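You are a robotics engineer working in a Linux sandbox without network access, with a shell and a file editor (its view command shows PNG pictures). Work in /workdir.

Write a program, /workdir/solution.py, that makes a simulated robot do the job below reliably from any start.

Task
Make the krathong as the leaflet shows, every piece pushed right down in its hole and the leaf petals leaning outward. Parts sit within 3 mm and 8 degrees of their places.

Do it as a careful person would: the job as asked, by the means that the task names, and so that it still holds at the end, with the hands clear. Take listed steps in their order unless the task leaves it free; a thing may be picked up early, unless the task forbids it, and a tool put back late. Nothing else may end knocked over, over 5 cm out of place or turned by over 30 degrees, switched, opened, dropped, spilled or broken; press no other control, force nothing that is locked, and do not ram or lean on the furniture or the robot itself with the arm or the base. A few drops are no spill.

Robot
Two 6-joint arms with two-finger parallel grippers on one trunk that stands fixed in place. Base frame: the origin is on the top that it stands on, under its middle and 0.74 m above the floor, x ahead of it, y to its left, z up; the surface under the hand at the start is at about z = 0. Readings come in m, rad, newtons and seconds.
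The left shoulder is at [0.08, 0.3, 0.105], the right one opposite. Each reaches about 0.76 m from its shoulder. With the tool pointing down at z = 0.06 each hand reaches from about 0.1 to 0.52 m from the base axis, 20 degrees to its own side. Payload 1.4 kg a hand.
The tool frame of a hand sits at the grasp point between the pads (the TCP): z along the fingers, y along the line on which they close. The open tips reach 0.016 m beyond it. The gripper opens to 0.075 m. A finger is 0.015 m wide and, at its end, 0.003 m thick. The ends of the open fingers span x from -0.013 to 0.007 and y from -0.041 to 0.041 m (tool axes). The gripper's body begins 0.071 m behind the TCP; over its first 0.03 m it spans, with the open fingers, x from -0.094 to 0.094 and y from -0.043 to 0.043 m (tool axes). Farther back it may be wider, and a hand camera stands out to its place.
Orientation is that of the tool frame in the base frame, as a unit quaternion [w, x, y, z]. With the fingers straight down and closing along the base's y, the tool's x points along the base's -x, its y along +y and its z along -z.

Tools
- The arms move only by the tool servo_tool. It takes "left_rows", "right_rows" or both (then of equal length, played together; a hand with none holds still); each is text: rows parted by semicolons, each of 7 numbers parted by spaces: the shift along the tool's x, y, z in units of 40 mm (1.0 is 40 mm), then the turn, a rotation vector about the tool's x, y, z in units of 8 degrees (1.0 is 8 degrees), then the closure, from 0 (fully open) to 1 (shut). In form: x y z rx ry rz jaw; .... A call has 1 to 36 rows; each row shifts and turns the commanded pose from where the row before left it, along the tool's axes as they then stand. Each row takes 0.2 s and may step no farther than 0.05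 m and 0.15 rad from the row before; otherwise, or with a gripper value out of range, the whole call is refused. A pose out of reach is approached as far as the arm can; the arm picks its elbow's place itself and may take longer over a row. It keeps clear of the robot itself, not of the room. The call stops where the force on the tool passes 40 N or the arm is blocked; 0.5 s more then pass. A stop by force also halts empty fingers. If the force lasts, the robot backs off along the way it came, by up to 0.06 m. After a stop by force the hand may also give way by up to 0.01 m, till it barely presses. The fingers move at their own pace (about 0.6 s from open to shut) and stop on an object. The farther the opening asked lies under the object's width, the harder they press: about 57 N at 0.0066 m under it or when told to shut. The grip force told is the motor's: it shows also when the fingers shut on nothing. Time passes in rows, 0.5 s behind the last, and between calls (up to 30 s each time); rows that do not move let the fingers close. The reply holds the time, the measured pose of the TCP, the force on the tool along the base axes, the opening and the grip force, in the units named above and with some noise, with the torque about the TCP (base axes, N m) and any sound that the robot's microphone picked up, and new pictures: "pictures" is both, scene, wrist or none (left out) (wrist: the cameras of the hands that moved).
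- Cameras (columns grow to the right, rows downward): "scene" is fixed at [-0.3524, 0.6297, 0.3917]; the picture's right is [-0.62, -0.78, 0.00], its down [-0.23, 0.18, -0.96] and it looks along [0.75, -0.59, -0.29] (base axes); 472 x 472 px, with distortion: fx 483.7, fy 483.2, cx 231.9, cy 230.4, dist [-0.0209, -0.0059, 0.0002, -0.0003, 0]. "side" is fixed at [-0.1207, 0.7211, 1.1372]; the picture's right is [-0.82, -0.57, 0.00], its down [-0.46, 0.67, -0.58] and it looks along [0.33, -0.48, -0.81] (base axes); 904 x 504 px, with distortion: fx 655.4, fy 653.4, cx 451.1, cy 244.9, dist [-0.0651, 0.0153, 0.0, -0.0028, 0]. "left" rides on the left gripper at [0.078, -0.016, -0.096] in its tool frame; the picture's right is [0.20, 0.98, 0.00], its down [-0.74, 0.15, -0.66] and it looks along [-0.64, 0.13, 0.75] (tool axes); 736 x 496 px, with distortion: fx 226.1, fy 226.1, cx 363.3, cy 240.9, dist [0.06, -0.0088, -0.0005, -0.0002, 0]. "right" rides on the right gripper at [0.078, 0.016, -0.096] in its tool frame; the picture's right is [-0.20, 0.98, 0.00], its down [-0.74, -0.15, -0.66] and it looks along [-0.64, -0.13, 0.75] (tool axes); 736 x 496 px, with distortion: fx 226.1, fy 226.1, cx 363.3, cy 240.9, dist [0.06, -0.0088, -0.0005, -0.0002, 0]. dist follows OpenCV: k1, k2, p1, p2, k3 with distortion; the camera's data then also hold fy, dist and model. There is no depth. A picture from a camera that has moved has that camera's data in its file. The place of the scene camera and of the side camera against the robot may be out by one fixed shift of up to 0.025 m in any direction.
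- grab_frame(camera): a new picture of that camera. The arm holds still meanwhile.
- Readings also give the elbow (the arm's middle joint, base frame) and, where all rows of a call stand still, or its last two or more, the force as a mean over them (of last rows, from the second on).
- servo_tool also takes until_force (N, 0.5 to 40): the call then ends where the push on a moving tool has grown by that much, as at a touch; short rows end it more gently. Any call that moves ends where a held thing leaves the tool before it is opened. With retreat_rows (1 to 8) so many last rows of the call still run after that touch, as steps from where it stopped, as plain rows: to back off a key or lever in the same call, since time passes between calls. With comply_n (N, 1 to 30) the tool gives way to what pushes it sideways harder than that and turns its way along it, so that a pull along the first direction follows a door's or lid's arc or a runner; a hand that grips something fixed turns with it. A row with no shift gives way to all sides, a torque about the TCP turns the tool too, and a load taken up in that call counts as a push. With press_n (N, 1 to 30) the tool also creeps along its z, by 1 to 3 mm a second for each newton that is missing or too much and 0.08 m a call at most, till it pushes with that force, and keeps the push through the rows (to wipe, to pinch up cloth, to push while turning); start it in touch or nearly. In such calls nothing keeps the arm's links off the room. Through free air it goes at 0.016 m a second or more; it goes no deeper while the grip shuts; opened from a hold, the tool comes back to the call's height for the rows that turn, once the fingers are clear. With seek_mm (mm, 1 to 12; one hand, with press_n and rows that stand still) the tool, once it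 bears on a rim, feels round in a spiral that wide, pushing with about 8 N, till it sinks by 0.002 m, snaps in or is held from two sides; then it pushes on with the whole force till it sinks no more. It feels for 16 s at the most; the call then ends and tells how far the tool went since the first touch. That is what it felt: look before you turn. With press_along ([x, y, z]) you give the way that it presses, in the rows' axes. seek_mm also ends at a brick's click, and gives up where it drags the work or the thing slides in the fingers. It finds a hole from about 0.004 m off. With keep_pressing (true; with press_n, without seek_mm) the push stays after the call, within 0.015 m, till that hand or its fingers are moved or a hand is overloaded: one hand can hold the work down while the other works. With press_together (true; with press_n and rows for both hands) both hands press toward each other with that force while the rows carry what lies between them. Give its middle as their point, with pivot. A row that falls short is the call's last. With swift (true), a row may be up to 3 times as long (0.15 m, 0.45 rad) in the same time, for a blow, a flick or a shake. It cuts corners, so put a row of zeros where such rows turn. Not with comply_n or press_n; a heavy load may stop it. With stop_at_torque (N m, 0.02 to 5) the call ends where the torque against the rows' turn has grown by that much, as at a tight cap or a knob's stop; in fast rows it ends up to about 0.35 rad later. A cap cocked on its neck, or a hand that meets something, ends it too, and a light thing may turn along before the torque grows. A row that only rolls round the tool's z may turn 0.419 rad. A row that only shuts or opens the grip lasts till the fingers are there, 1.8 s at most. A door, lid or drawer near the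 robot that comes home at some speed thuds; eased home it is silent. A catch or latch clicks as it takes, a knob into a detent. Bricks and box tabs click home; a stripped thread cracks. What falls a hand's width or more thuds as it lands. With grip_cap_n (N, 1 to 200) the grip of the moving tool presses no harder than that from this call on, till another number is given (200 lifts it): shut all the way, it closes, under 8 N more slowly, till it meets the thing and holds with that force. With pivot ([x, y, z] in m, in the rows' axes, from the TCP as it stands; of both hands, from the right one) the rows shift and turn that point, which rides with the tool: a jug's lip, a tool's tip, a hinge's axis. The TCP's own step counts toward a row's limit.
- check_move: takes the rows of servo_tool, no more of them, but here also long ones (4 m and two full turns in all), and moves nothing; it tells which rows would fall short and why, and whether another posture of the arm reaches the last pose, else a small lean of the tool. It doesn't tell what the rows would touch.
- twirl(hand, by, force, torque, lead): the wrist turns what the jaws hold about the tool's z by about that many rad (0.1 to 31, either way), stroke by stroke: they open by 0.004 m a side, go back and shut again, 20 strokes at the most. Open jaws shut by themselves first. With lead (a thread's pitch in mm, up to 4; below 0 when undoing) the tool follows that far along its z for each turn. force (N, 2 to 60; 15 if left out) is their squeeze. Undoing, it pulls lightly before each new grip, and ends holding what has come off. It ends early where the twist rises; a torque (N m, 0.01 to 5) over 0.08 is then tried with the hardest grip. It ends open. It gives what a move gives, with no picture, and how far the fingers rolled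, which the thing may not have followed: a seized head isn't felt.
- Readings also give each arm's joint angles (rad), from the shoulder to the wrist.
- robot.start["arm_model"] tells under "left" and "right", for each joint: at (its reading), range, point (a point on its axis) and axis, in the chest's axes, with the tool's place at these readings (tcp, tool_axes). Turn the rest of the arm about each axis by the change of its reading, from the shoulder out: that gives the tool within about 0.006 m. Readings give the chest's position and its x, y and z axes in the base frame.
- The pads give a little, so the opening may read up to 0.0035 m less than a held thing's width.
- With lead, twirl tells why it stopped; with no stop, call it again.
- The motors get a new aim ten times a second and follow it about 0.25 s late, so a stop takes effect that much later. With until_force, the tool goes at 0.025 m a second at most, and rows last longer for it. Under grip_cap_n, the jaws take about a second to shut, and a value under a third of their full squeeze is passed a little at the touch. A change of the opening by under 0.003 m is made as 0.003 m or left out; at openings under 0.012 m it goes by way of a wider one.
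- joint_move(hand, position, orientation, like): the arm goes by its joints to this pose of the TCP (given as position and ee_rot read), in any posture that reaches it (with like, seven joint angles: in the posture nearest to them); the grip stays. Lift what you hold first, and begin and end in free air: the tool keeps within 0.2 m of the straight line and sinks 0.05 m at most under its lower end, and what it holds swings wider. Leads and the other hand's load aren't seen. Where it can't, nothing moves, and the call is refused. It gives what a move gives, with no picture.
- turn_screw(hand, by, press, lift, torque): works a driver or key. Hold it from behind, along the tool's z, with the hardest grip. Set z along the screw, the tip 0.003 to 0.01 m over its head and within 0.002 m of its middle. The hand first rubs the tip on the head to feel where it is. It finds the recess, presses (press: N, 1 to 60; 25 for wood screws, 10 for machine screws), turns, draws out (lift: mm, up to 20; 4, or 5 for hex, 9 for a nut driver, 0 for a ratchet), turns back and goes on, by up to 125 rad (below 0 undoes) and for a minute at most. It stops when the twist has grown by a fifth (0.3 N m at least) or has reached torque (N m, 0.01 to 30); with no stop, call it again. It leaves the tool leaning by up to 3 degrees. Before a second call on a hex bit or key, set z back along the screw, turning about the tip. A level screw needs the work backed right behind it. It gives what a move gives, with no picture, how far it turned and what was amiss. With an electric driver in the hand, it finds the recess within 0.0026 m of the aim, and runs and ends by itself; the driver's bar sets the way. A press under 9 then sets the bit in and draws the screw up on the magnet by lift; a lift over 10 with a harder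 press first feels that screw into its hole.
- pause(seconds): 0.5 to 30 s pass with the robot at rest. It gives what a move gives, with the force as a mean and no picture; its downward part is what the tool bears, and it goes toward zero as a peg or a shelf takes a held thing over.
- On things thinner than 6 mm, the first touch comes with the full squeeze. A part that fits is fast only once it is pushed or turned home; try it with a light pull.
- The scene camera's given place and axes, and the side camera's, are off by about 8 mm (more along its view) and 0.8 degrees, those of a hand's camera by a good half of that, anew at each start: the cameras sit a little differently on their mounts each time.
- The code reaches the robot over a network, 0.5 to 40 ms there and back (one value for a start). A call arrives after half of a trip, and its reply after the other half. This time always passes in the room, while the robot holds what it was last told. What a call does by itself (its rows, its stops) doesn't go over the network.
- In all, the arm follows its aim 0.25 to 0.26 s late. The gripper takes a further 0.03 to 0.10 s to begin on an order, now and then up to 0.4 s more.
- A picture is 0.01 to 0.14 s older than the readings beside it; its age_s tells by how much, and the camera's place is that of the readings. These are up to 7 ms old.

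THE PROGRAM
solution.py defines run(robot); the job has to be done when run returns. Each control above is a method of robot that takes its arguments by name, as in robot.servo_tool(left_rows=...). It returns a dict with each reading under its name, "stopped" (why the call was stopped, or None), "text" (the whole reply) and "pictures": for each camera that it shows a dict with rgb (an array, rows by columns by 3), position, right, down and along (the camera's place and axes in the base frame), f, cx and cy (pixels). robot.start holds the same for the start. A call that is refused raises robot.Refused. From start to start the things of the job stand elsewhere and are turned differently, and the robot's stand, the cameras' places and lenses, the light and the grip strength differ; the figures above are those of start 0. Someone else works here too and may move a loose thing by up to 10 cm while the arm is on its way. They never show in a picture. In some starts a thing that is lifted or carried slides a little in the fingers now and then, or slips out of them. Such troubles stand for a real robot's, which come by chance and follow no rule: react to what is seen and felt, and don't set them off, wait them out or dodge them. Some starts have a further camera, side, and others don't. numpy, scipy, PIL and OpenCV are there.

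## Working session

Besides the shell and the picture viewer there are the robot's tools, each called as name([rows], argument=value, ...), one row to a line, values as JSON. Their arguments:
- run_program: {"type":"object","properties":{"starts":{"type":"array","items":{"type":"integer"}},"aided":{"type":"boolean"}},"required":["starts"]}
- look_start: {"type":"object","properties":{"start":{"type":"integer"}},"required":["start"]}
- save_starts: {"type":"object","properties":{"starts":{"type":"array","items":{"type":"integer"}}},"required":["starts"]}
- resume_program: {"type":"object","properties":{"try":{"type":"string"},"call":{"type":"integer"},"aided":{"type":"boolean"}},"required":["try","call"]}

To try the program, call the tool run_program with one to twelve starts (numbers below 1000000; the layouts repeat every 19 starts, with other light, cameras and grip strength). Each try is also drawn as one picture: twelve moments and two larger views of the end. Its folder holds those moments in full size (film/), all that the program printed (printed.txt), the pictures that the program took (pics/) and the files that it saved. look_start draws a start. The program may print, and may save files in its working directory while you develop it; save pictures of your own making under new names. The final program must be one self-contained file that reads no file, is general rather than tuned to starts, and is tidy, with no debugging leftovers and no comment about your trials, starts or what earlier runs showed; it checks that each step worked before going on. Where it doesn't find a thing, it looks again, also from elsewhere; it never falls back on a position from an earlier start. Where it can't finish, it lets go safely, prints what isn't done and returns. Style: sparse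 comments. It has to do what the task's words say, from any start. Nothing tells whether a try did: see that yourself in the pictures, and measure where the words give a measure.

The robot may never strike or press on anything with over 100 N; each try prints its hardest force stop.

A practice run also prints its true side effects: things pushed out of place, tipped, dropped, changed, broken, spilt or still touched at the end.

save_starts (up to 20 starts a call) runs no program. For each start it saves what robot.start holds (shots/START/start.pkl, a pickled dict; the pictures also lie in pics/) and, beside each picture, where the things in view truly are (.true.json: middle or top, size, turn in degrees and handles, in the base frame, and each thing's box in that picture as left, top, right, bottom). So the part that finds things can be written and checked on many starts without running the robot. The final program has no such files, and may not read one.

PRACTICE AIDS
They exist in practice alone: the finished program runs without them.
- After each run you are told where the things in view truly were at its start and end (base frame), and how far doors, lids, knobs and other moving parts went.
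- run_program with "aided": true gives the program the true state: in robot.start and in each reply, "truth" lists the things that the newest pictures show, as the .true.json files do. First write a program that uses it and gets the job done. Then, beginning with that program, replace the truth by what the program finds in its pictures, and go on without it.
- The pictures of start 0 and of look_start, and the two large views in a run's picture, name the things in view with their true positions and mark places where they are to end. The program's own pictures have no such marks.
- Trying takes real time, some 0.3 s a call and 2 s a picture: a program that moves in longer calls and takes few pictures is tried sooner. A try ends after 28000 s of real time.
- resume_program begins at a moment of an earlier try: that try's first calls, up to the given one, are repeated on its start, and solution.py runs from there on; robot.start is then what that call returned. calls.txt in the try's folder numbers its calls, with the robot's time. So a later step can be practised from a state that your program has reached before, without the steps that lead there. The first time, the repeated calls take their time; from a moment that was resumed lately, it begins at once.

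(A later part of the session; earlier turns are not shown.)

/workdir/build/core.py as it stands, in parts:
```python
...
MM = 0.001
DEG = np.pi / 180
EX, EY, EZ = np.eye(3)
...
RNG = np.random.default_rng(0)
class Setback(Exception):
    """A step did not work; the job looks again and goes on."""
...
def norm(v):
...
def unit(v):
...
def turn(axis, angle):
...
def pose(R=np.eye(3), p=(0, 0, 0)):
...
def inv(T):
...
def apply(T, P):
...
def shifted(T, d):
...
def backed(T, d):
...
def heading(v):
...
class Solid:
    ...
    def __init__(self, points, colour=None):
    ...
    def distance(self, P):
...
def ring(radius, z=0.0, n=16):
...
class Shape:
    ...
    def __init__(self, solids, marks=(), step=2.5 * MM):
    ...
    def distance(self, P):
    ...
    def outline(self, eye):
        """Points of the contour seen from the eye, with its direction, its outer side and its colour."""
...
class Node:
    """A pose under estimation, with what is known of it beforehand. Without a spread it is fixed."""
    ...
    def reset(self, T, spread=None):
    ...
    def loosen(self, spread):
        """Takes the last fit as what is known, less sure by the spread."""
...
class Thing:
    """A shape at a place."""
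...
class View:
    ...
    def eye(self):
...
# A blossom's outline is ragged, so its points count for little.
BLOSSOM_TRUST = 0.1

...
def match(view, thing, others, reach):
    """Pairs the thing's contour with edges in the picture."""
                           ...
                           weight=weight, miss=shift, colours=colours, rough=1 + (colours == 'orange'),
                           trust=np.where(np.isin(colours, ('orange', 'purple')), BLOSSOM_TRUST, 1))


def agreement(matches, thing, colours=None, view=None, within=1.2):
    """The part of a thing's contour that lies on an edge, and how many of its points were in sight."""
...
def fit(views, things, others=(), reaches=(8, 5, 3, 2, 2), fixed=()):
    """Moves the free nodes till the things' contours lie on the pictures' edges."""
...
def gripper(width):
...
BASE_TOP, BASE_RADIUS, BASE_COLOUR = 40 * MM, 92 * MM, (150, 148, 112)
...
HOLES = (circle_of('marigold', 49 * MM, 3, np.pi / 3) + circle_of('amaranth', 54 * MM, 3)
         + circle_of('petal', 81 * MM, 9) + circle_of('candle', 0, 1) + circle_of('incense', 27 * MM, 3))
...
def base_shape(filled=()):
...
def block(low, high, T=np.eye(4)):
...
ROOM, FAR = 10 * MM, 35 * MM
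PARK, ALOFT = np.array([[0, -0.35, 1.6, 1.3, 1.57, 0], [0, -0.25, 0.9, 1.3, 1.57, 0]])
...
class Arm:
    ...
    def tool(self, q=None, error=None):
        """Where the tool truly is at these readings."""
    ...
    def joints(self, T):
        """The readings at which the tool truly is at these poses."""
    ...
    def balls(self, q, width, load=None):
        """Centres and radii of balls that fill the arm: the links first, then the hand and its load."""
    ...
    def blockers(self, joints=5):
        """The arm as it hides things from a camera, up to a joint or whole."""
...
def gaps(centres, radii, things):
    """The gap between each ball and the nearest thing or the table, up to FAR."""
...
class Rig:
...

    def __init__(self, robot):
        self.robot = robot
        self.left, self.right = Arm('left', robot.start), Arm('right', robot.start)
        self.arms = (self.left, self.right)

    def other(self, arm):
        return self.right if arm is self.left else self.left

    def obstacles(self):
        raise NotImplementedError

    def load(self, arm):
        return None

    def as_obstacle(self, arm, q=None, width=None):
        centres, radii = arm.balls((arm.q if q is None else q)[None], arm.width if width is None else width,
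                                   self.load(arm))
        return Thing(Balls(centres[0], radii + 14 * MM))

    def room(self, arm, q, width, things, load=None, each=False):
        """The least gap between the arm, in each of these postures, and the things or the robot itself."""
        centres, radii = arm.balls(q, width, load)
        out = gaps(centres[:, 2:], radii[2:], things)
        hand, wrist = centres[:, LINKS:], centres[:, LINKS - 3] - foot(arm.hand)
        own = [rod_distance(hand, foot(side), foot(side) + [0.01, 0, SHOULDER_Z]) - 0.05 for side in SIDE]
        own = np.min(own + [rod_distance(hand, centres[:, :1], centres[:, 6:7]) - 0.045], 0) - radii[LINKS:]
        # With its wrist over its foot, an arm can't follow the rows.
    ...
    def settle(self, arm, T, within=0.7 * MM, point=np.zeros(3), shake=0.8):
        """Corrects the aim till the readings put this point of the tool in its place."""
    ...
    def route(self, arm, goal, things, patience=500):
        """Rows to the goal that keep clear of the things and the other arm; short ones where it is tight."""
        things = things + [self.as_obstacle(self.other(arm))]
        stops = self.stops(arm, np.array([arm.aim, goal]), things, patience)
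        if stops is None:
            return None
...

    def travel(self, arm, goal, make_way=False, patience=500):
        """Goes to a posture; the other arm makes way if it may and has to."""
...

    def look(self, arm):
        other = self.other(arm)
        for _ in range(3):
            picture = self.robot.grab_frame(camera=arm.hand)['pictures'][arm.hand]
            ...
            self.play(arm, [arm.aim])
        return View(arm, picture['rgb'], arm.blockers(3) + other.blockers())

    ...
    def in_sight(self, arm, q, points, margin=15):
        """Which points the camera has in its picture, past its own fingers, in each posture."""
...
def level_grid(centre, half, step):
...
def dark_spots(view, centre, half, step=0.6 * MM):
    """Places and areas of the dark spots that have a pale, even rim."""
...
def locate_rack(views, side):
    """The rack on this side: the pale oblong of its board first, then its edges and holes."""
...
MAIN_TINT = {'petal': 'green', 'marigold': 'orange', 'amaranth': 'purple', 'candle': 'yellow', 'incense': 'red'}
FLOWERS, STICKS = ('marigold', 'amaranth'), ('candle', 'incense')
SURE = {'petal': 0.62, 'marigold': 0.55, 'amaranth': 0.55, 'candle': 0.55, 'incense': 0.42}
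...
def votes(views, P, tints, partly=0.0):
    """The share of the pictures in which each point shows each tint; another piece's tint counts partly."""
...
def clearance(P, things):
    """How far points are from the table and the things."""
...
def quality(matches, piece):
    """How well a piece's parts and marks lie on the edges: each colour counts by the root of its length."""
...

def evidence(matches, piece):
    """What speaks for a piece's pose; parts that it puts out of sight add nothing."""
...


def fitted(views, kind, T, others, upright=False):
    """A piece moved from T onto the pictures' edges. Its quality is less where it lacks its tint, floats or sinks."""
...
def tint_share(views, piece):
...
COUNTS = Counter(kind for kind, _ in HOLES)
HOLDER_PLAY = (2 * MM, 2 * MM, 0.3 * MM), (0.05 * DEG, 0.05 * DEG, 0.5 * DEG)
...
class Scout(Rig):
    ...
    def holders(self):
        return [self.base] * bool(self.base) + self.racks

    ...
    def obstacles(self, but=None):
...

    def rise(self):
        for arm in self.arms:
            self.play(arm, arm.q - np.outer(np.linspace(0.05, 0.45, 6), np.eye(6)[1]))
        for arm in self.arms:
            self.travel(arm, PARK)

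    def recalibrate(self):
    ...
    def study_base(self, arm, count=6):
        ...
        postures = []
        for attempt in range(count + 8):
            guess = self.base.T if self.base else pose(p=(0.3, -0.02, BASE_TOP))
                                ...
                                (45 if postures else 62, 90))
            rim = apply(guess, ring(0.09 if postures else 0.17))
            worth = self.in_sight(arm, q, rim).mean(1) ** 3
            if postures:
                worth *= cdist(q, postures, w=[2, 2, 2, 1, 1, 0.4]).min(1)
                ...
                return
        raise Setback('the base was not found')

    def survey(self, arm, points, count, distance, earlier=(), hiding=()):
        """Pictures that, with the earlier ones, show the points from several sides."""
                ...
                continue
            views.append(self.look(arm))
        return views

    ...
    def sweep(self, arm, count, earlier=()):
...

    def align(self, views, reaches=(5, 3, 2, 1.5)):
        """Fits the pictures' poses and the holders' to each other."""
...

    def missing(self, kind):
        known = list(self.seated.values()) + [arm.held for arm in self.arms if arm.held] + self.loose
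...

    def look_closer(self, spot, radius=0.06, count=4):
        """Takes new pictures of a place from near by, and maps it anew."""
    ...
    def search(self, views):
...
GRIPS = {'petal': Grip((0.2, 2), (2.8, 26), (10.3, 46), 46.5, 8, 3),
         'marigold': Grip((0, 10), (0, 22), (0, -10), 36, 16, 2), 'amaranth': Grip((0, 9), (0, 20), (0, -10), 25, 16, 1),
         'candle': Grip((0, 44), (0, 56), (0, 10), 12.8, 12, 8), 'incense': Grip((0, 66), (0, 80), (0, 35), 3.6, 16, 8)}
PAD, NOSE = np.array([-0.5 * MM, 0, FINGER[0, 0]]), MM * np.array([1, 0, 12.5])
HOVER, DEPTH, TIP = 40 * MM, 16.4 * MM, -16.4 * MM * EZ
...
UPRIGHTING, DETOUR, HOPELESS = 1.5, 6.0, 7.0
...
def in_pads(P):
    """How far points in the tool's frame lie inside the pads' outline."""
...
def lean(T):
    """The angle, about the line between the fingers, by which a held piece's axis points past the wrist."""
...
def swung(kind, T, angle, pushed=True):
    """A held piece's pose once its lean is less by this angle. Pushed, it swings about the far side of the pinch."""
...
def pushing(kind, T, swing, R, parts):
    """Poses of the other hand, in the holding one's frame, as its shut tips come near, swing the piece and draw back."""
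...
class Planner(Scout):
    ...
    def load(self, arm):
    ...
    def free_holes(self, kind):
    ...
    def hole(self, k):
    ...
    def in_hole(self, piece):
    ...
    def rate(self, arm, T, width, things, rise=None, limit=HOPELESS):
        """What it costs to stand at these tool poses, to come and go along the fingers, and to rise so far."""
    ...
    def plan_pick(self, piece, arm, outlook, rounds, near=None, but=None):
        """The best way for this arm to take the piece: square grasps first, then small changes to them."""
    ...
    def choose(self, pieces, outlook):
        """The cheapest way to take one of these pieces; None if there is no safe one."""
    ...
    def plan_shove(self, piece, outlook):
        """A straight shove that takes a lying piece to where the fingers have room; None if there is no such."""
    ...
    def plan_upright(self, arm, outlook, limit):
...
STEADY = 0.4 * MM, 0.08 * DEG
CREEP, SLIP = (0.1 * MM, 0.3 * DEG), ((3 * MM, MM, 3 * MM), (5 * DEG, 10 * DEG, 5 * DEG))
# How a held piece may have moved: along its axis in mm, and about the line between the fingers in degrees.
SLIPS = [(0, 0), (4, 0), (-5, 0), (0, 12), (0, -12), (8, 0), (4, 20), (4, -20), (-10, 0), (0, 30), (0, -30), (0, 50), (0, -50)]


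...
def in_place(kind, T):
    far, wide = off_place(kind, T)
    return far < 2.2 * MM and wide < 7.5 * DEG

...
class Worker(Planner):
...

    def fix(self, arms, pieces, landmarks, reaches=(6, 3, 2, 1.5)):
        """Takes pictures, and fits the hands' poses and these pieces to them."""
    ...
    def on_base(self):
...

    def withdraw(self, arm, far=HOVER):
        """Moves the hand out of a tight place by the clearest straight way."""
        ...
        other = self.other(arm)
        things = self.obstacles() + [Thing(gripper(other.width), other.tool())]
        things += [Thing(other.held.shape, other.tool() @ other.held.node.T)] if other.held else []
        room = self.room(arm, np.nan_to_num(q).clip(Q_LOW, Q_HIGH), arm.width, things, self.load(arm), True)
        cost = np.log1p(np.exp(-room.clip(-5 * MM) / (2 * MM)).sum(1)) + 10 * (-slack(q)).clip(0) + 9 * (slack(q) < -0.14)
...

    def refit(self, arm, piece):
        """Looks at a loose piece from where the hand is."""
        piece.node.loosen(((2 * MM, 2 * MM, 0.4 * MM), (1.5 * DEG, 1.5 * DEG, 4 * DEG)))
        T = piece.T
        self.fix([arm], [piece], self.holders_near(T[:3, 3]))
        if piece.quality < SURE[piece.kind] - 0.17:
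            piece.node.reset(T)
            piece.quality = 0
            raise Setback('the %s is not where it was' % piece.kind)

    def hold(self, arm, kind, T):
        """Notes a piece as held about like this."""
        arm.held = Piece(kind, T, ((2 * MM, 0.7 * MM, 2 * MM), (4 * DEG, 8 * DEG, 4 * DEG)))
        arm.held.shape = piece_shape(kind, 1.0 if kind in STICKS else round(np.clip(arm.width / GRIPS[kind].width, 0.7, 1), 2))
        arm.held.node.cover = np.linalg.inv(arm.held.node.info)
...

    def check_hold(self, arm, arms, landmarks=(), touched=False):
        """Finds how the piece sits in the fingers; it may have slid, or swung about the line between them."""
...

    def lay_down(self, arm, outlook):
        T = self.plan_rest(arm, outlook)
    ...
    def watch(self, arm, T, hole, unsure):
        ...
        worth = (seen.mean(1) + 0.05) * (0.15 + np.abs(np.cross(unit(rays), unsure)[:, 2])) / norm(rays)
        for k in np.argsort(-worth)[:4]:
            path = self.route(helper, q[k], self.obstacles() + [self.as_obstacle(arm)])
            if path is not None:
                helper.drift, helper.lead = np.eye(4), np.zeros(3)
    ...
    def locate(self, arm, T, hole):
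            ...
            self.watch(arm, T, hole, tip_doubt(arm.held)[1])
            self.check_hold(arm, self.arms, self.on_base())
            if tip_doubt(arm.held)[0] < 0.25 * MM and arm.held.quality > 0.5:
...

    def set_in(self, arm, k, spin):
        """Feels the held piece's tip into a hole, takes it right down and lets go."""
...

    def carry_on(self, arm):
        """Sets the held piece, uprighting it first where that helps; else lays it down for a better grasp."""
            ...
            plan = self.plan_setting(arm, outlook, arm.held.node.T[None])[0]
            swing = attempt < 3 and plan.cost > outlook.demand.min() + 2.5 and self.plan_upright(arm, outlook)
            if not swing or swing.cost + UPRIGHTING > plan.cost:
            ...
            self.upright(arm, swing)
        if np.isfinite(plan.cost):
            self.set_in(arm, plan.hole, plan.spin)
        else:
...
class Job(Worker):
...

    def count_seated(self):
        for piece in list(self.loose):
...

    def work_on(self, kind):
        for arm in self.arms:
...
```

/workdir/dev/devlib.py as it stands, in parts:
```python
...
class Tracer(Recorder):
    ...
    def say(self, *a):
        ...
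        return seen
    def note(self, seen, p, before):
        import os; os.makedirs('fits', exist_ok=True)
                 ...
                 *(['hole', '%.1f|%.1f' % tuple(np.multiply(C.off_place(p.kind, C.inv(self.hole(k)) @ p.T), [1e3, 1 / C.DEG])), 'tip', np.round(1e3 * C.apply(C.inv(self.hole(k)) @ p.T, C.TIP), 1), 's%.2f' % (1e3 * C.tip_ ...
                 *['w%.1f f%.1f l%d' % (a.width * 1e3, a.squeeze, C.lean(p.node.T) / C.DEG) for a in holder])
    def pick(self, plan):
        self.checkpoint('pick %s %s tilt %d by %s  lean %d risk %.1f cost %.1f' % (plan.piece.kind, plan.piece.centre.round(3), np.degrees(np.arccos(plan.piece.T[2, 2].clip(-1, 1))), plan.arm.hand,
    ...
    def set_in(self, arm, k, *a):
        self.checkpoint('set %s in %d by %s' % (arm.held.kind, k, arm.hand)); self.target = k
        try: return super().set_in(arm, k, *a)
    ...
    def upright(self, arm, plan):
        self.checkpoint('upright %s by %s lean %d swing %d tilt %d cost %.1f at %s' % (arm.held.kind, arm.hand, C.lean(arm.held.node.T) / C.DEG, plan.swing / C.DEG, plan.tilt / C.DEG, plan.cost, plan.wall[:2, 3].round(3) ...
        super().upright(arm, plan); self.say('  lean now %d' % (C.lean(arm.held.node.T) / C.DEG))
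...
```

View /workdir/tmp/m.png

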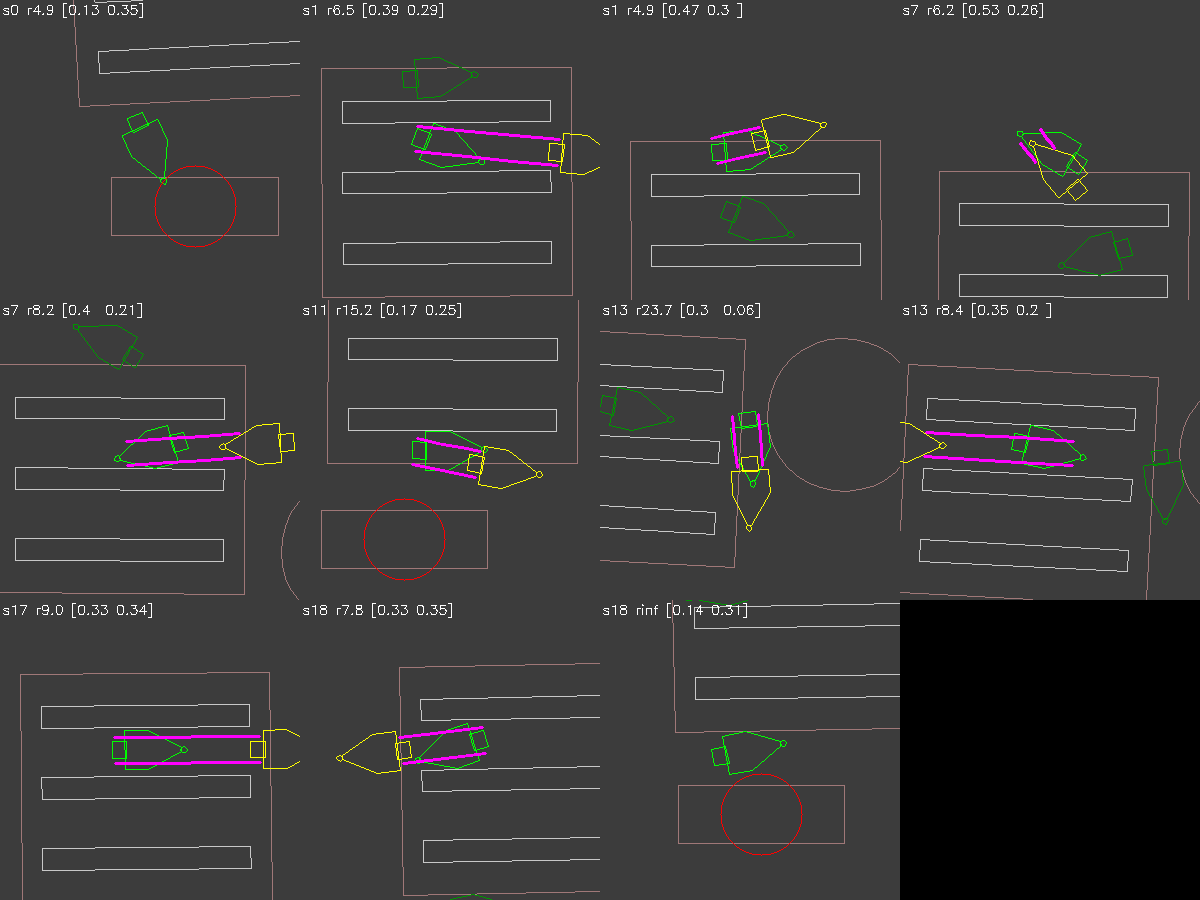

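```bash
cd /workdir; python3 - <<'E'
def edit(p):
    global s,path
    path=p;s=open(p).read()
def sub(a,b):
    global s
    assert s.count(a)==1,(s.count(a),a)
    s=s.replace(a,b)
def between(a,b,new): sub(s[s.index(a):s.index(b)],new)
def save(): open(path,'w').write(s)

edit('prog/b_fit.py')
sub("BLOSSOM_TRUST = 0.1","BLOSSOMS, BLOSSOM_TRUST = ('orange', 'purple'), 0.1")
sub("np.isin(colours, ('orange', 'purple'))","np.isin(colours, BLOSSOMS)")
save()

edit('prog/d_rig.py')
sub("""        things = things + [self.as_obstacle(self.other(arm))]
        stops = self.stops(arm, np.array([arm.aim, goal]), things, patience)
""","""        ends, other = np.array([arm.aim, goal]), self.as_obstacle(self.other(arm))
        centres, radii = arm.balls(ends, max(arm.asked, arm.width), self.load(arm))
        other.shape.radii -= np.clip(ROOM - gaps(centres + EZ, radii, []).min() * 0
                                     - min((other.distance(each) - radii).min() for each in centres), 0, 14 * MM)
        things = things + [other]
        stops = self.stops(arm, ends, things, patience)
""")
sub("""np.clip(ROOM - gaps(centres + EZ, radii, []).min() * 0
                                     - min((other.distance(each) - radii).min() for each in centres), 0, 14 * MM)""",
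"""np.clip(ROOM - min((other.distance(each) - radii).min() for each in centres), 0, 14 * MM)""")
sub("""    def look(self, arm):
        other = self.other(arm)
""","""    def look(self, arm, hiding=()):
        other = self.other(arm)
""")
sub("arm.blockers(3) + other.blockers())","[*arm.blockers(3), *other.blockers(), *hiding])")
save()

edit('prog/f_find.py')
between("def evidence(","def fitted(",'''def evidence(matches, piece, doubt):
    """What speaks for a piece's pose; parts that it puts out of sight add nothing."""
    colours = np.unique(piece.shape.colours)
    parts = np.array([agreement(matches, piece, [colour]) for colour in colours])
    return (parts[:, 0] - 0.3 - doubt) @ (parts[:, 1] * np.where(np.isin(colours, BLOSSOMS), 0.3, 1))


''')
save()

edit('prog/g_scout.py')
sub("for attempt in range(count + 8):","for attempt in range(count + 12):")
sub("""            rim = apply(guess, ring(0.09 if postures else 0.17))
            worth = self.in_sight(arm, q, rim).mean(1) ** 3
""","""            top = apply(guess, np.vstack([ring(0.09 if postures else 0.17), ring(0.05, n=10), ring(0.015, n=10)]))
            worth = self.in_sight(arm, q, top).mean(1) ** 4 * RNG.uniform(0.8, 1, len(q))
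""")
sub("""                return
        raise Setback('the base was not found')
""","""                return
        if len(postures) < 3:
            raise Setback('the base was not found')
""")
sub("            views.append(self.look(arm))\n","            views.append(self.look(arm, self.carried()))\n")
sub("    def rise(self):","""    def carried(self):
        return [Thing(arm.held.shape, arm.tool() @ arm.held.node.T) for arm in self.arms if arm.held]

    def park(self):
        for arm in self.arms:
            self.travel(arm, PARK, make_way=True)

    def rise(self):""")
sub("""        for arm in self.arms:
            self.travel(arm, PARK)

    def recalibrate""","""        self.park()

    def recalibrate""")
sub("""        self.travel(arm, PARK)
        return views""","""        self.travel(arm, PARK, make_way=True)
        return views""")
between("    def align(","    def missing(",'''    def pin(self, holders, play):
        """Sets what is known before a fit: holders are about where they were, and seated pieces in their holes."""
        for holder in holders:
            holder.node.reset(holder.T, play)
        for k, piece in self.seated.items():
            last = piece.node.T
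            piece.node.reset(HOLES[k][1], (0.5 * MM, 2 * DEG))
            piece.node.T = last
        return [*holders, *(self.seated.values() if self.base in holders else ())]

    def align(self, views, reaches=(5, 3, 2, 1.5)):
        """Fits the pictures' poses and the holders' to each other."""
        return fit(views, self.pin(self.holders(), HOLDER_PLAY), self.things(), reaches)

    def gone(self, matches, holder):
        """Whether the pictures show that the base or a rack is not where the map has it."""
        parts = [agreement(matches, holder, ['dark', 'light'])]
        parts += [agreement(matches, piece, ['green', 'yellow']) for piece in self.seated.values() if holder is self.base]
        shares, counts = np.transpose(parts)
        return counts.sum() > 40 and shares @ counts < (0.2 + 0.1 * (np.arange(len(counts)) > 0)) @ counts

    def trace_base(self, views):
        """Finds the base anew, by its free holes and the tints of the pieces in it."""
        step, centre, yaw = 2 * MM, self.base.T[:3, 3], heading(self.base.T[:, 0])
        grid = level_grid(centre, 0.22, step)
        spots = np.vstack([dark_spots(view, centre, 0.22)[:, :3] for view in views] + [-EZ])
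        free = np.exp(-(cKDTree(spots).query(grid)[0] / (4 * MM)) ** 2)
        tints = votes(views, grid.reshape(-1, 3) + 14 * MM * EZ, list(MAIN_TINT.values())).T.reshape((-1,) + free.shape)
        filled = dict(zip(MAIN_TINT, ndimage.gaussian_filter(tints, (0, 3, 3))))
        best = -np.inf, None
        for bend in DEG * np.arange(-180, 180, 2):
            R = turn(EZ, yaw + bend)
            score = sum(np.roll(filled[kind] if k in self.seated else free, -np.int32(np.rint(R @ T[:3, 3] / step))[:2], (0, 1))
                        for k, (kind, T) in enumerate(HOLES)) - 0.15 * abs(bend)
            if score.max() > best[0]:
                best = score.max(), pose(R, grid.reshape(-1, 3)[score.argmax()] * [1, 1, 0] + BASE_TOP * EZ)
        self.base.node.reset(best[1])

''')
save()

edit('prog/i_work.py')
sub("""CREEP, SLIP = (0.1 * MM, 0.3 * DEG), ((3 * MM, MM, 3 * MM), (5 * DEG, 10 * DEG, 5 * DEG))""",
"""CREEP, JOLT = (0.1 * MM, 0.3 * DEG), ((0.6 * MM, 0.2 * MM, 0.6 * MM), (0.5 * DEG, 1.5 * DEG, 0.5 * DEG))
SLIP = (3 * MM, MM, 3 * MM), (3 * DEG, 10 * DEG, 3 * DEG)""")
sub("(-10, 0), (0, 30), (0, -30), (0, 50), (0, -50)]","(-10, 0), (0, 30), (0, -30),\n         (0, 50), (0, -50), (0, 75), (0, -75)]")
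sub("return far < 2.2 * MM and wide < 7.5 * DEG","return far < (3.3 if kind == 'marigold' else 2.6) * MM and wide < 7.5 * DEG")
between("    def __init__(self, robot):\n        super().__init__(robot)\n        self.moved","    def withdraw(",'''    def __init__(self, robot):
        super().__init__(robot)
        self.stale, self.attempt = False, None

    def fix(self, arms, pieces, holders=()):
        """Takes pictures, and fits the hands' poses and these pieces to them."""
        views = [self.look(arm) for arm in arms]
        for view in views:
            if view.arm.held:
                view.arm.held.node.parent = view.node
        others = self.things() + [arm.held for arm in arms if arm.held]
        matches = fit(views, self.pin(holders, STEADY) + pieces, others, (6, 3, 2, 1.5))
        if holders and self.gone(matches, holders[0]):
            self.stale = True
            raise Setback('the base or a rack has been moved')
        for view in views:
            view.arm.drift = view.node.T @ inv(view.arm.tool()) @ view.arm.drift
        for piece in pieces:
            piece.quality = quality(matches, piece) - max(0.4 - tint_share(views, piece), 0) * (piece.kind != 'incense')
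        return SimpleNamespace(views=views, matches=matches, others=others)

    def holders_near(self, spot):
        ranked = sorted((holder.distance(spot[None])[0], k) for k, holder in enumerate(self.holders()))
        return [self.holders()[k] for far, k in ranked if far < 0.12]

''')
sub("""        things = self.obstacles() + [Thing(gripper(other.width), other.tool())]
        things += [Thing(other.held.shape, other.tool() @ other.held.node.T)] if other.held else []
""","""        things = self.obstacles() + [self.as_obstacle(other, margin=0)]
""")
between("    def refit(","    def hold(",'''    def refit(self, arm, piece):
        """Looks at a loose piece from where the hand is."""
        piece.node.loosen(((2 * MM, 2 * MM, 0.4 * MM), (1.5 * DEG, 1.5 * DEG, 4 * DEG)))
        T, known = piece.T, piece.quality
        seen = self.fix([arm], [piece], self.holders_near(T[:3, 3]))
        if piece.quality < SURE[piece.kind] - 0.17:
            piece.node.reset(T)
            whole = len(piece.shape.outline(apply(inv(T), seen.views[0].eye()))[0])
            piece.quality = known * (agreement(seen.matches, piece)[1] < 0.3 * whole)
            if not piece.quality:
                raise Setback('the %s is not where it was' % piece.kind)
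        piece.quality = max(piece.quality, known)

''')
between("    def check_hold(","    def lay_down(",'''    def buried(self, piece):
        """Whether a pose puts the piece's tip into the base where there is no hole."""
        tip = apply(inv(self.base.T) @ piece.T, TIP)
        return (self.base.shape.distance(tip[None])[0] < -1.5 * MM
                and min(norm((tip - T[:3, 3])[:2]) for _, T in HOLES) > 3 * MM)

    def check_hold(self, arm, arms, holders=(), touched=False):
        """Finds how the piece sits in the fingers; it may have slid, or swung about the line between them."""
        piece = arm.held
        piece.node.loosen(JOLT if touched else CREEP)
        before = piece.node.T
        seen = self.fix(arms, [piece], holders)

        def finding(matches, doubt, fits):
            return evidence(matches, piece, doubt + 0.2 * self.buried(piece)), piece.node.T, piece.node.cover, fits

        found = [finding(seen.matches, 0, piece.quality)]
        for slide, angle in SLIPS:
            if max(found, key=lambda each: each[0])[3] > SURE[piece.kind] + 0.08 and not (touched and len(found) < 3):
                break
            piece.node.reset(swung(piece.kind, before, angle * DEG, False) @ pose(p=slide * MM * EZ), SLIP)
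            matches = fit(seen.views, [piece], seen.others, (8, 5, 3, 2, 1.5), [view.node for view in seen.views])
            found.append(finding(matches, 0.06 + abs(angle) / 800, quality(matches, piece)))
        _, piece.node.T, piece.node.cover, piece.quality = max(found, key=lambda each: each[0])
        pinched = in_pads(apply(piece.node.T, GRIPS[piece.kind].line)).max() > -2 * MM
        blind = piece.quality < SURE[piece.kind] - 0.17
        if arm.width < 0.55 * GRIPS[piece.kind].width or arm.squeeze < 0.6 and (blind or not pinched):
            self.release(arm)
            raise Setback('the %s has left the fingers' % piece.kind)
        return seen

    def pick(self, plan):
        arm, piece, kind, grip = plan.arm, plan.piece, plan.piece.kind, GRIPS[plan.piece.kind]
        arm.asked, self.attempt = plan.width, piece.T @ plan.G
        self.travel(arm, arm.joints(backed(self.attempt, HOVER)), make_way=True)
        self.refit(arm, piece)
        plan = self.plan_pick(piece, arm, plan.outlook, 4, plan)
        if plan.risk > HOPELESS + 1:
            raise Setback('no room for the fingers')
        arm.asked, T = plan.width, piece.T @ plan.G
        centre = apply(piece.T, grip.line.mean(0))
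        self.settle(arm, backed(T, 14 * MM), MM, PAD)
        self.refit(arm, piece)
        T = self.attempt = shifted(T, apply(piece.T, grip.line.mean(0)) - centre)
        tips = apply(T, PAD + np.outer([-0.5, 0.5], EY) * (plan.width + 3 * MM))
        low = clearance(tips - MM * EZ, self.holders()).min() < 1.5 * MM
        self.settle(arm, backed(T, 4 * MM), MM, PAD, 0.7)
        self.slide(arm, shifted(T, -MM * low * EZ), 3 * MM, 0.6)
        if kind in FLOWERS and plan.width > grip.width + 12 * MM:
            self.grip(arm, grip.width + 8 * MM)
        standing = self.in_hole(piece)
        if not self.close(arm, piece):
            self.grip(arm, plan.width, grip_cap_n=200)
            piece.quality = 0
            raise Setback('the fingers missed the %s' % kind)
        self.loose.remove(piece)
        if standing:
            self.slide(arm, shifted(T, (DEPTH + 5 * MM) * piece.T[:3, 2]), 3 * MM)
        self.withdraw(arm, 15 * MM if standing else 30 * MM)
        self.check_hold(arm, [arm])

    def shove(self, plan):
        """Pushes a lying piece along, with the fingers astride its end."""
        arm, piece, centre = plan.arm, plan.piece, plan.piece.centre
        arm.asked, self.attempt = plan.width, plan.path[0]
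        self.travel(arm, arm.joints(backed(plan.path[0], HOVER)), make_way=True)
        self.refit(arm, piece)
        path = shifted(plan.path, (piece.centre - centre) * [1, 1, 0])
        self.settle(arm, backed(path[0], 10 * MM), MM, PAD)
        piece.quality = 0
        for k, T in enumerate(path):
            self.slide(arm, T, 4 * MM)
            piece.node.reset(shifted(plan.end, T[:3, 3] - path[-1, :3, 3]) if k else piece.T)
            self.settle(arm, T, 1.3 * MM, PAD, 0.5)
        self.slide(arm, shifted(T, 6 * MM * unit(path[0, :3, 3] - T[:3, 3])))
        self.withdraw(arm)

    def upright(self, arm, plan):
        """Swings the piece in the light grip, by a push of the other hand's shut fingers."""
        helper, kind, goal = self.other(arm), arm.held.kind, lean(arm.held.node.T) - plan.swing

        def path():
            return arm.tool() @ pushing(kind, arm.held.node.T, lean(arm.held.node.T) - goal, plan.R, np.linspace(0, 1, 8))

        self.travel(arm, plan.q, make_way=True)
        self.grip(helper, 0)
        self.travel(helper, helper.joints(path()[0]))
        self.check_hold(arm, self.arms)
        self.settle(helper, path()[1], MM, NOSE)
        self.check_hold(arm, self.arms)
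        stops = path()
        self.slide(helper, stops[2:-2], 2.5 * MM, 0.4)
        self.hold(arm, kind, swung(kind, arm.held.node.T, lean(arm.held.node.T) - goal))
        self.slide(helper, stops[-2:], 5 * MM)
        self.check_hold(arm, self.arms, touched=True)

''')
sub("""        for k in np.argsort(-worth)[:4]:
            path = self.route(helper, q[k], self.obstacles() + [self.as_obstacle(arm)])
""","""        if piece.kind == 'petal':
            worth *= 0.2 + np.minimum(np.abs(unit(rays) @ hole[:3, 1]) / 0.45, 1)
        for k in np.argsort(-worth)[:4]:
            path = self.route(helper, q[k], self.obstacles(), 60)
""")
s=s.replace("self.on_base()","[self.base]")
between("    def set_in(","    def carry_on(",'''    def seat(self, piece, k):
        self.loose.remove(piece)
        piece.node, piece.quality, self.seated[k] = Node(HOLES[k][1], parent=self.base.node), 1.0, piece
        self.base.shape = base_shape(tuple(sorted(self.seated)))

    def suspects(self, views, holes, unseen):
        """Those of the holes whose pieces the pictures show out of place; a hidden piece counts if `unseen`."""
        found = []
        for k in holes:
            piece = self.seated[k]
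            piece.node.reset(HOLES[k][1], ((0.6 * MM, 0.6 * MM, 3 * MM), 4 * DEG))
            matches = fit(views, [piece], self.things(), (5, 3, 2, 1.5), [self.base.node] + [view.node for view in views])
            fine = quality(matches, piece) > SURE[piece.kind] - 0.17 and in_place(piece.kind, inv(HOLES[k][1]) @ piece.node.T)
            if not fine and (unseen or agreement(matches, piece)[1] > 30):
                found.append(k)
        return found

    def inspect(self, holes):
        """Looks at seated pieces from new sides; one that is twice not seen in its place counts as loose again."""
        for first in (True, False):
            if holes:
                points, views = np.vstack([apply(self.hole(k), np.outer([0.01, 0.03], EZ)) for k in holes]), []
                others = [piece for k, piece in self.seated.items() if k not in holes]
                for arm in self.arms:
                    views += self.survey(arm, points, 2 + (len(holes) > 5), (0.17, 0.25), views, others)
                if self.gone(self.align(views), self.base):
                    self.stale = True
                    raise Setback('the base has been moved')
                holes = self.suspects(views, holes, first)
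        for k in holes:
            piece = self.seated.pop(k)
            piece.node, piece.quality = Node(piece.T), 0
            self.loose.append(piece)
        self.base.shape = base_shape(tuple(sorted(self.seated)))

    def set_in(self, arm, k, spin):
        """Feels the held piece's tip into a hole, takes it right down and lets go."""
        piece, kind, aside = arm.held, arm.held.kind, np.zeros(3)

        def goal(height):
            return shifted(self.hole(k) @ spin @ inv(piece.node.T), height * EZ)

        def tip():
            return apply(piece.T, TIP) - self.hole(k)[:3, 3]

        def lowest():
            for height in MM * np.array([-2, 0, 3, 6]):
                if np.isfinite(self.rate(arm, goal(height), GRIPS[kind].slack, self.obstacles(), DEPTH * EZ, HOPELESS + 2)):
                    return height
            raise Setback('the %s has turned in the fingers' % kind)

        self.attempt = goal(0)
        self.travel(arm, arm.joints(goal(DEPTH + 12 * MM)), make_way=True)
        self.check_hold(arm, [arm], [self.base])
        for attempt in range(9):
            if attempt % 3 == 0:
                self.locate(arm, goal(0), self.hole(k))
            for _ in range(3):
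                lowest()
                self.settle(arm, goal(DEPTH + 5 * MM), 0.8 * MM, apply(piece.node.T, TIP))
                read = apply(arm.tool() @ piece.node.T, TIP)
                self.check_hold(arm, self.arms, [self.base])
                if norm(apply(piece.T, TIP) - read) < 1.5 * MM:
                    break
            self.settle(arm, shifted(goal(DEPTH + 1.8 * MM), aside), 0.45 * MM, apply(piece.node.T, TIP), 0.6)
            self.slide(arm, shifted(goal(DEPTH - 5 * MM), aside), 0.5 * MM, 0.5)
            self.check_hold(arm, self.arms, [self.base], True)
            if tip()[2] < -2.5 * MM and norm(tip()[:2]) < 2.5 * MM:
                break
            aside = ((-0.35 * tip()).clip(-MM, MM) + RNG.normal(0, 0.12 * MM * min(attempt + 1, 4), 3)) * [1, 1, 0]
            self.slide(arm, shifted(arm.tool(), 10 * MM * EZ), 3 * MM)
            self.check_hold(arm, self.arms, [self.base], True)
        else:
            raise Setback('the %s did not go in' % kind)
        for _ in range(2):
            low = lowest()
            self.slide(arm, goal(low), 0.9 * MM, 0.4)
            self.check_hold(arm, self.arms, [self.base], True)
            if tip()[2] + DEPTH < max(low, 0) + 3 * MM:
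                break
        self.seat(self.release(arm), k)
        self.withdraw(arm)
        self.inspect(self.suspects(self.fix(self.arms, [], [self.base]).views, [k], True))

''')
between("            swing = attempt < 3 and plan.cost","        if np.isfinite(plan.cost):\n            self.set_in",'''            swing = attempt < 3 and plan.cost > outlook.demand.min() + 2.5 and self.plan_upright(arm, outlook, plan.cost)
            if not swing:
                break
            self.upright(arm, swing)
''')
save()

edit('prog/d_rig.py')
sub("def as_obstacle(self, arm, q=None, width=None):","def as_obstacle(self, arm, q=None, width=None, margin=14 * MM):")
sub("radii + 14 * MM))","radii + margin))")
save()
E
cat > prog/j_job.py <<'E'


# ---------------------------------------------------------------- the job

class Job(Worker):
    """Works through the leaflet, and looks again whenever the map is in doubt."""

    def count_seated(self):
        for piece in list(self.loose):
            for k in self.free_holes(piece.kind):
                if piece.quality > SURE[piece.kind] - 0.1 and in_place(piece.kind, inv(self.hole(k)) @ piece.T):
                    self.seat(piece, k)

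    def look_again(self):
        """Maps the table anew."""
        self.park()
        self.unseen = [block((0.14, -0.8, 0), (0.7, 0.7, 0.15))] * self.stale
        try:
            views = [view for arm in self.arms for view in self.sweep(arm, 7)]
            matches = self.align(views)
            if self.gone(matches, self.base):
                above = []
                for arm in self.arms:
                    above += self.survey(arm, apply(self.base.T, ring(0.1)), 2, (0.26, 0.34), above)
                self.trace_base(above)
                views += above
            if any(self.gone(matches, rack) for rack in self.racks):
                self.racks = [locate_rack([view for view in views if view.arm is arm], arm.hand) or rack
                              for arm, rack in zip(self.arms, self.racks)]
        finally:
            self.unseen = []
        self.stale = False
        self.search(views)

    def clear_doubts(self, kind):
        for piece in [piece for piece in self.loose if not piece.sure and piece.kind == kind]:
            for radius in (0.06, 0.13):
                if self.missing(kind):
                    self.look_closer(piece.centre, radius)
        if self.missing(kind) and not any(piece.kind == kind and piece.sure for piece in self.loose):
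            self.look_again()
        self.count_seated()

    def work_on(self, kind):
        """Does the next step for this kind of piece."""
        if self.stale:
            self.look_again()
        for arm in self.arms:
            if arm.held:
                return self.carry_on(arm)
        self.clear_doubts(kind)
        if not self.free_holes(kind):
            return None
        pieces, outlook = [piece for piece in self.loose if piece.kind == kind], self.outlook(kind)
        plan = self.choose(pieces, outlook)
        if not plan or plan.risk > 4.5:
            for piece in [plan.piece] if plan else pieces:
                shove = piece.sure and self.plan_shove(piece, outlook)
                if shove and (not plan or shove.cost < 2 * plan.risk - 4):
                    return self.shove(shove)
        if not plan:
            raise Setback('no %s can be taken' % kind)
        return self.pick(plan)

    def attempted(self, step, *arguments):
        """Tells whether a step worked; if not, the hands are taken clear and its pose is shunned from then on."""
        self.attempt = None
        try:
            step(*arguments)
            return True
        except (Setback, self.robot.Refused, ValueError, IndexError) as why:
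            print('Setback:', why)
        self.failed += [self.attempt] * (self.attempt is not None)
        for arm in self.arms:
            if self.room(arm, arm.q[None], arm.width, self.obstacles(), self.load(arm))[0] < 6 * MM:
                with contextlib.suppress(Setback, self.robot.Refused):
                    self.withdraw(arm, 30 * MM)
        return False

    def let_go(self):
        for arm in self.arms:
            for _ in range(3):
                if arm.held:
                    self.attempted(self.lay_down, arm, self.outlook(arm.held.kind))

    def set_kind(self, kind):
        setbacks = 0
        for _ in range(4 * len(self.free_holes(kind)) + 14):
            if not self.free_holes(kind) or setbacks > 7:
                break
            done = len(self.seated)
            setbacks += not self.attempted(self.work_on, kind)
            setbacks *= len(self.seated) <= done
        self.let_go()

    def set_all(self):
        for _ in range(3):
            for kind in COUNTS:
                self.set_kind(kind)
            seated = set(self.seated)
            if self.stale:
                self.attempted(self.look_again)
            if self.attempted(self.inspect, sorted(seated)) and seated == set(self.seated):
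                break

    def make(self):
        if any(self.attempted(self.look_around) for _ in range(3)):
            self.set_all()
        any(self.attempted(self.park) for _ in range(3))
        for kind in COUNTS:
            if self.free_holes(kind):
                print('Not done: %d of %d %s holes are not filled' % (len(self.free_holes(kind)), COUNTS[kind], kind))
        if len(self.seated) == len(HOLES):
            print('The krathong is made.')


def run(robot):
    Job(robot).make()
E
cat > dev/tracer_new.py <<'E'
E
rm dev/tracer_new.py; python3 - <<'E'
p='/workdir/dev/devlib.py';s=open(p).read()
def sub(a,b):
    global s
    assert s.count(a)==1,(s.count(a),a)
    s=s.replace(a,b)
def between(a,b,new): sub(s[s.index(a):s.index(b)],new)
sub("""    def look(self, arm):
        view = super().look(arm)
""","""    def look(self, arm, *a):
        view = super().look(arm, *a)
""")
between("    def fix(self, arms","    def note(",'''    def fix(self, arms, pieces, holders=()):
        before = [p.node.T for p in pieces]; seen = super().fix(arms, pieces, holders)
        seen.drawn = [*holders, *(self.seated.values() if self.base in holders else ()), *pieces]
        if pieces and not self.quiet: self.note(seen, pieces[0], before[0])
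        return seen
    def gone(self, matches, holder):
        out = super().gone(matches, holder); a = C.agreement(matches, holder, ['dark', 'light']); self.share = 'sh%.2f/%d' % a
        if holder is self.base and self.seated:
            b = np.array([C.agreement(matches, p, ['green', 'yellow']) for p in self.seated.values()]); self.share += ',%.2f/%d' % (b[:, 0] @ b[:, 1] / max(b[:, 1].sum(), 1), b[:, 1].sum())
        if out: self.say('  gone', self.holders().index(holder), self.share)
        return out
    share = ''
''')
sub("for a in holder])\n","for a in holder], self.share); self.share = ''\n")
between("    def work_on(self, kind):","    def look_closer(",'''    def attempted(self, step, *a):
        def wrapped(*a):
            try: return step(*a)
            except C.Setback as why:
                tb = traceback.extract_tb(why.__traceback__); self.say('!! SETBACK', why, '<', ' '.join(f.name for f in tb[1:] if 'devlib' not in f.filename)); raise
            except Exception:
                self.say('!!!! BUG', traceback.format_exc()[-600:].replace('\\n', ' | ')); raise C.Setback('bug')
        import io, contextlib
        with contextlib.redirect_stdout(io.StringIO()) as out: ok = super().attempted(wrapped, *a)
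        for line in out.getvalue().split('\\n'):
            if line.startswith('  call'): self.say(line)
        return ok
''')
between("    def count_seated(self):","    def set_in(",'''    def seat(self, piece, k):
        super().seat(piece, k); self.say('++ SEATED', k, piece.kind)
    def suspects(self, views, holes, unseen):
        out = super().suspects(views, holes, unseen)
        for k in holes:
            p = self.seated[k]; m = [x for x in (C.match(v, p, self.things(), 1.5) for v in views) if x]
            self.say('  fix-seated' if k not in out else '  suspect', k, 'q%.2f n%d' % (C.quality(m, p), C.agreement(m, p)[1]), six(C.inv(C.HOLES[k][1]) @ p.node.T))
        return out
    def inspect(self, holes):
        if holes: self.checkpoint('inspect %s' % (holes if len(holes) < 5 else len(holes)))
        return super().inspect(holes)
    def shove(self, plan):
        self.checkpoint('shove %s by %s to %s cost %.1f' % (plan.piece.centre.round(3), plan.arm.hand, plan.end[:2, 3].round(3), plan.cost)); return super().shove(plan)
    def trace_base(self, views):
        T = self.base.T; super().trace_base(views); self.say('  base moved', six(C.inv(T) @ self.base.T))
''')
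between("        self.checkpoint('upright %s","    def lay_down(",'''        self.checkpoint('upright %s by %s lean %d swing %d cost %.1f at %s' % (arm.held.kind, arm.hand, C.lean(arm.held.node.T) / C.DEG, plan.swing / C.DEG, plan.cost, arm.tool(plan.q)[:3, 3].round(2)))
        super().upright(arm, plan); T = arm.held.node.T; self.say('  lean now %d hold %.1f' % (C.lean(T) / C.DEG, 1e3 * C.in_pads(C.apply(T, C.GRIPS[arm.held.kind].line)).max()))
''')
sub("'set %s in %d by %s' % (arm.held.kind, k, arm.hand))","'set %s in %d by %s lean %d' % (arm.held.kind, k, arm.hand, C.lean(arm.held.node.T) / C.DEG))")
open(p,'w').write(s)
E
cat > dev/full.py <<'E'
from devlib import *
from core import *
class Dev(Tracer, Job):
    def look_around(self):
        super().look_around(); self.checkpoint('mapped %s' % {k: self.missing(k) for k in COUNTS}); dump(self)
def run(robot):
    S = begin(Dev, robot)
    try: S.make()
    except Exception: traceback.print_exc()
    S.checkpoint('end'); pickle.dump(S.robot.log, open('calls.pkl', 'wb'))
E
./mk.sh; python3 -m pyflakes build/core.py 2>&1 | head; sed -n 1,200p tmp/rp.py | head -40
```

```text
python3.13: No module named pyflakes
"""Replays the looks of a recorded try from one of its saved states."""
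from hd import *
import os,re,json
class Tape:
    def __init__(s,run):
        s.dir=glob.glob('/workdir/runs/%s*'%run)[0];s.log=pickle.load(open(s.dir+'/calls.pkl','rb'))
        s.first=min(int(f[:4]) for f in os.listdir(s.dir+'/states')) if 'look_around' not in open(s.dir+'/solution.py').read() else 0
        pics=sorted((int(f.split('_')[0]),f) for f in os.listdir(s.dir+'/pics') if f.endswith('png') and not f.startswith('000'))
        grabs=[i for i,l in enumerate(s.log) if l[0]=='grab_frame'];s.pic=dict(zip(grabs[::-1],[f for _,f in pics][::-1]))
    def rgb(s,i): return cv2.imread(s.dir+'/pics/'+s.pic[i])[...,::-1].copy()
def resume(run,call,cls=None):
    T=Tape(run)
    class Rep(cls or Worker):
        def look(S,arm):
            i=S.queue[arm.hand];return View(arm,T.rgb(i),arm.blockers(3)+S.other(arm).blockers())
        def looks(S):
            """Yields the call number and the arms at each group of pictures."""
            S.queue={}
            for i in range(call-T.first,len(T.log)):
                name,k,r=T.log[i]
                if name=='grab_frame':
                    S.queue[k['camera']]=i
                    if i+1==len(T.log) or T.log[i+1][0]!='grab_frame': yield i+1+T.first,[a for a in S.arms if a.hand in S.queue];S.queue={}
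                else:
                    for a in S.arms:
                        q=a.q;a.read(r)
                        if np.abs(a.q-q).max()>.25: a.drift=np.eye(4)
    d=pickle.load(open(T.dir+'/states/%04d.pkl'%call,'rb'))
    class R: start=d['start'];Refused=Exception
    last=[l for l in T.log[:call-T.first] if l[0]!='grab_frame']
    R.start=dict(d['start'],**last[-1][2]) if last else d['start']
    S=begin(Rep,R,T.dir+'/states/%04d.pkl'%call);S.tape=T
    return S
```

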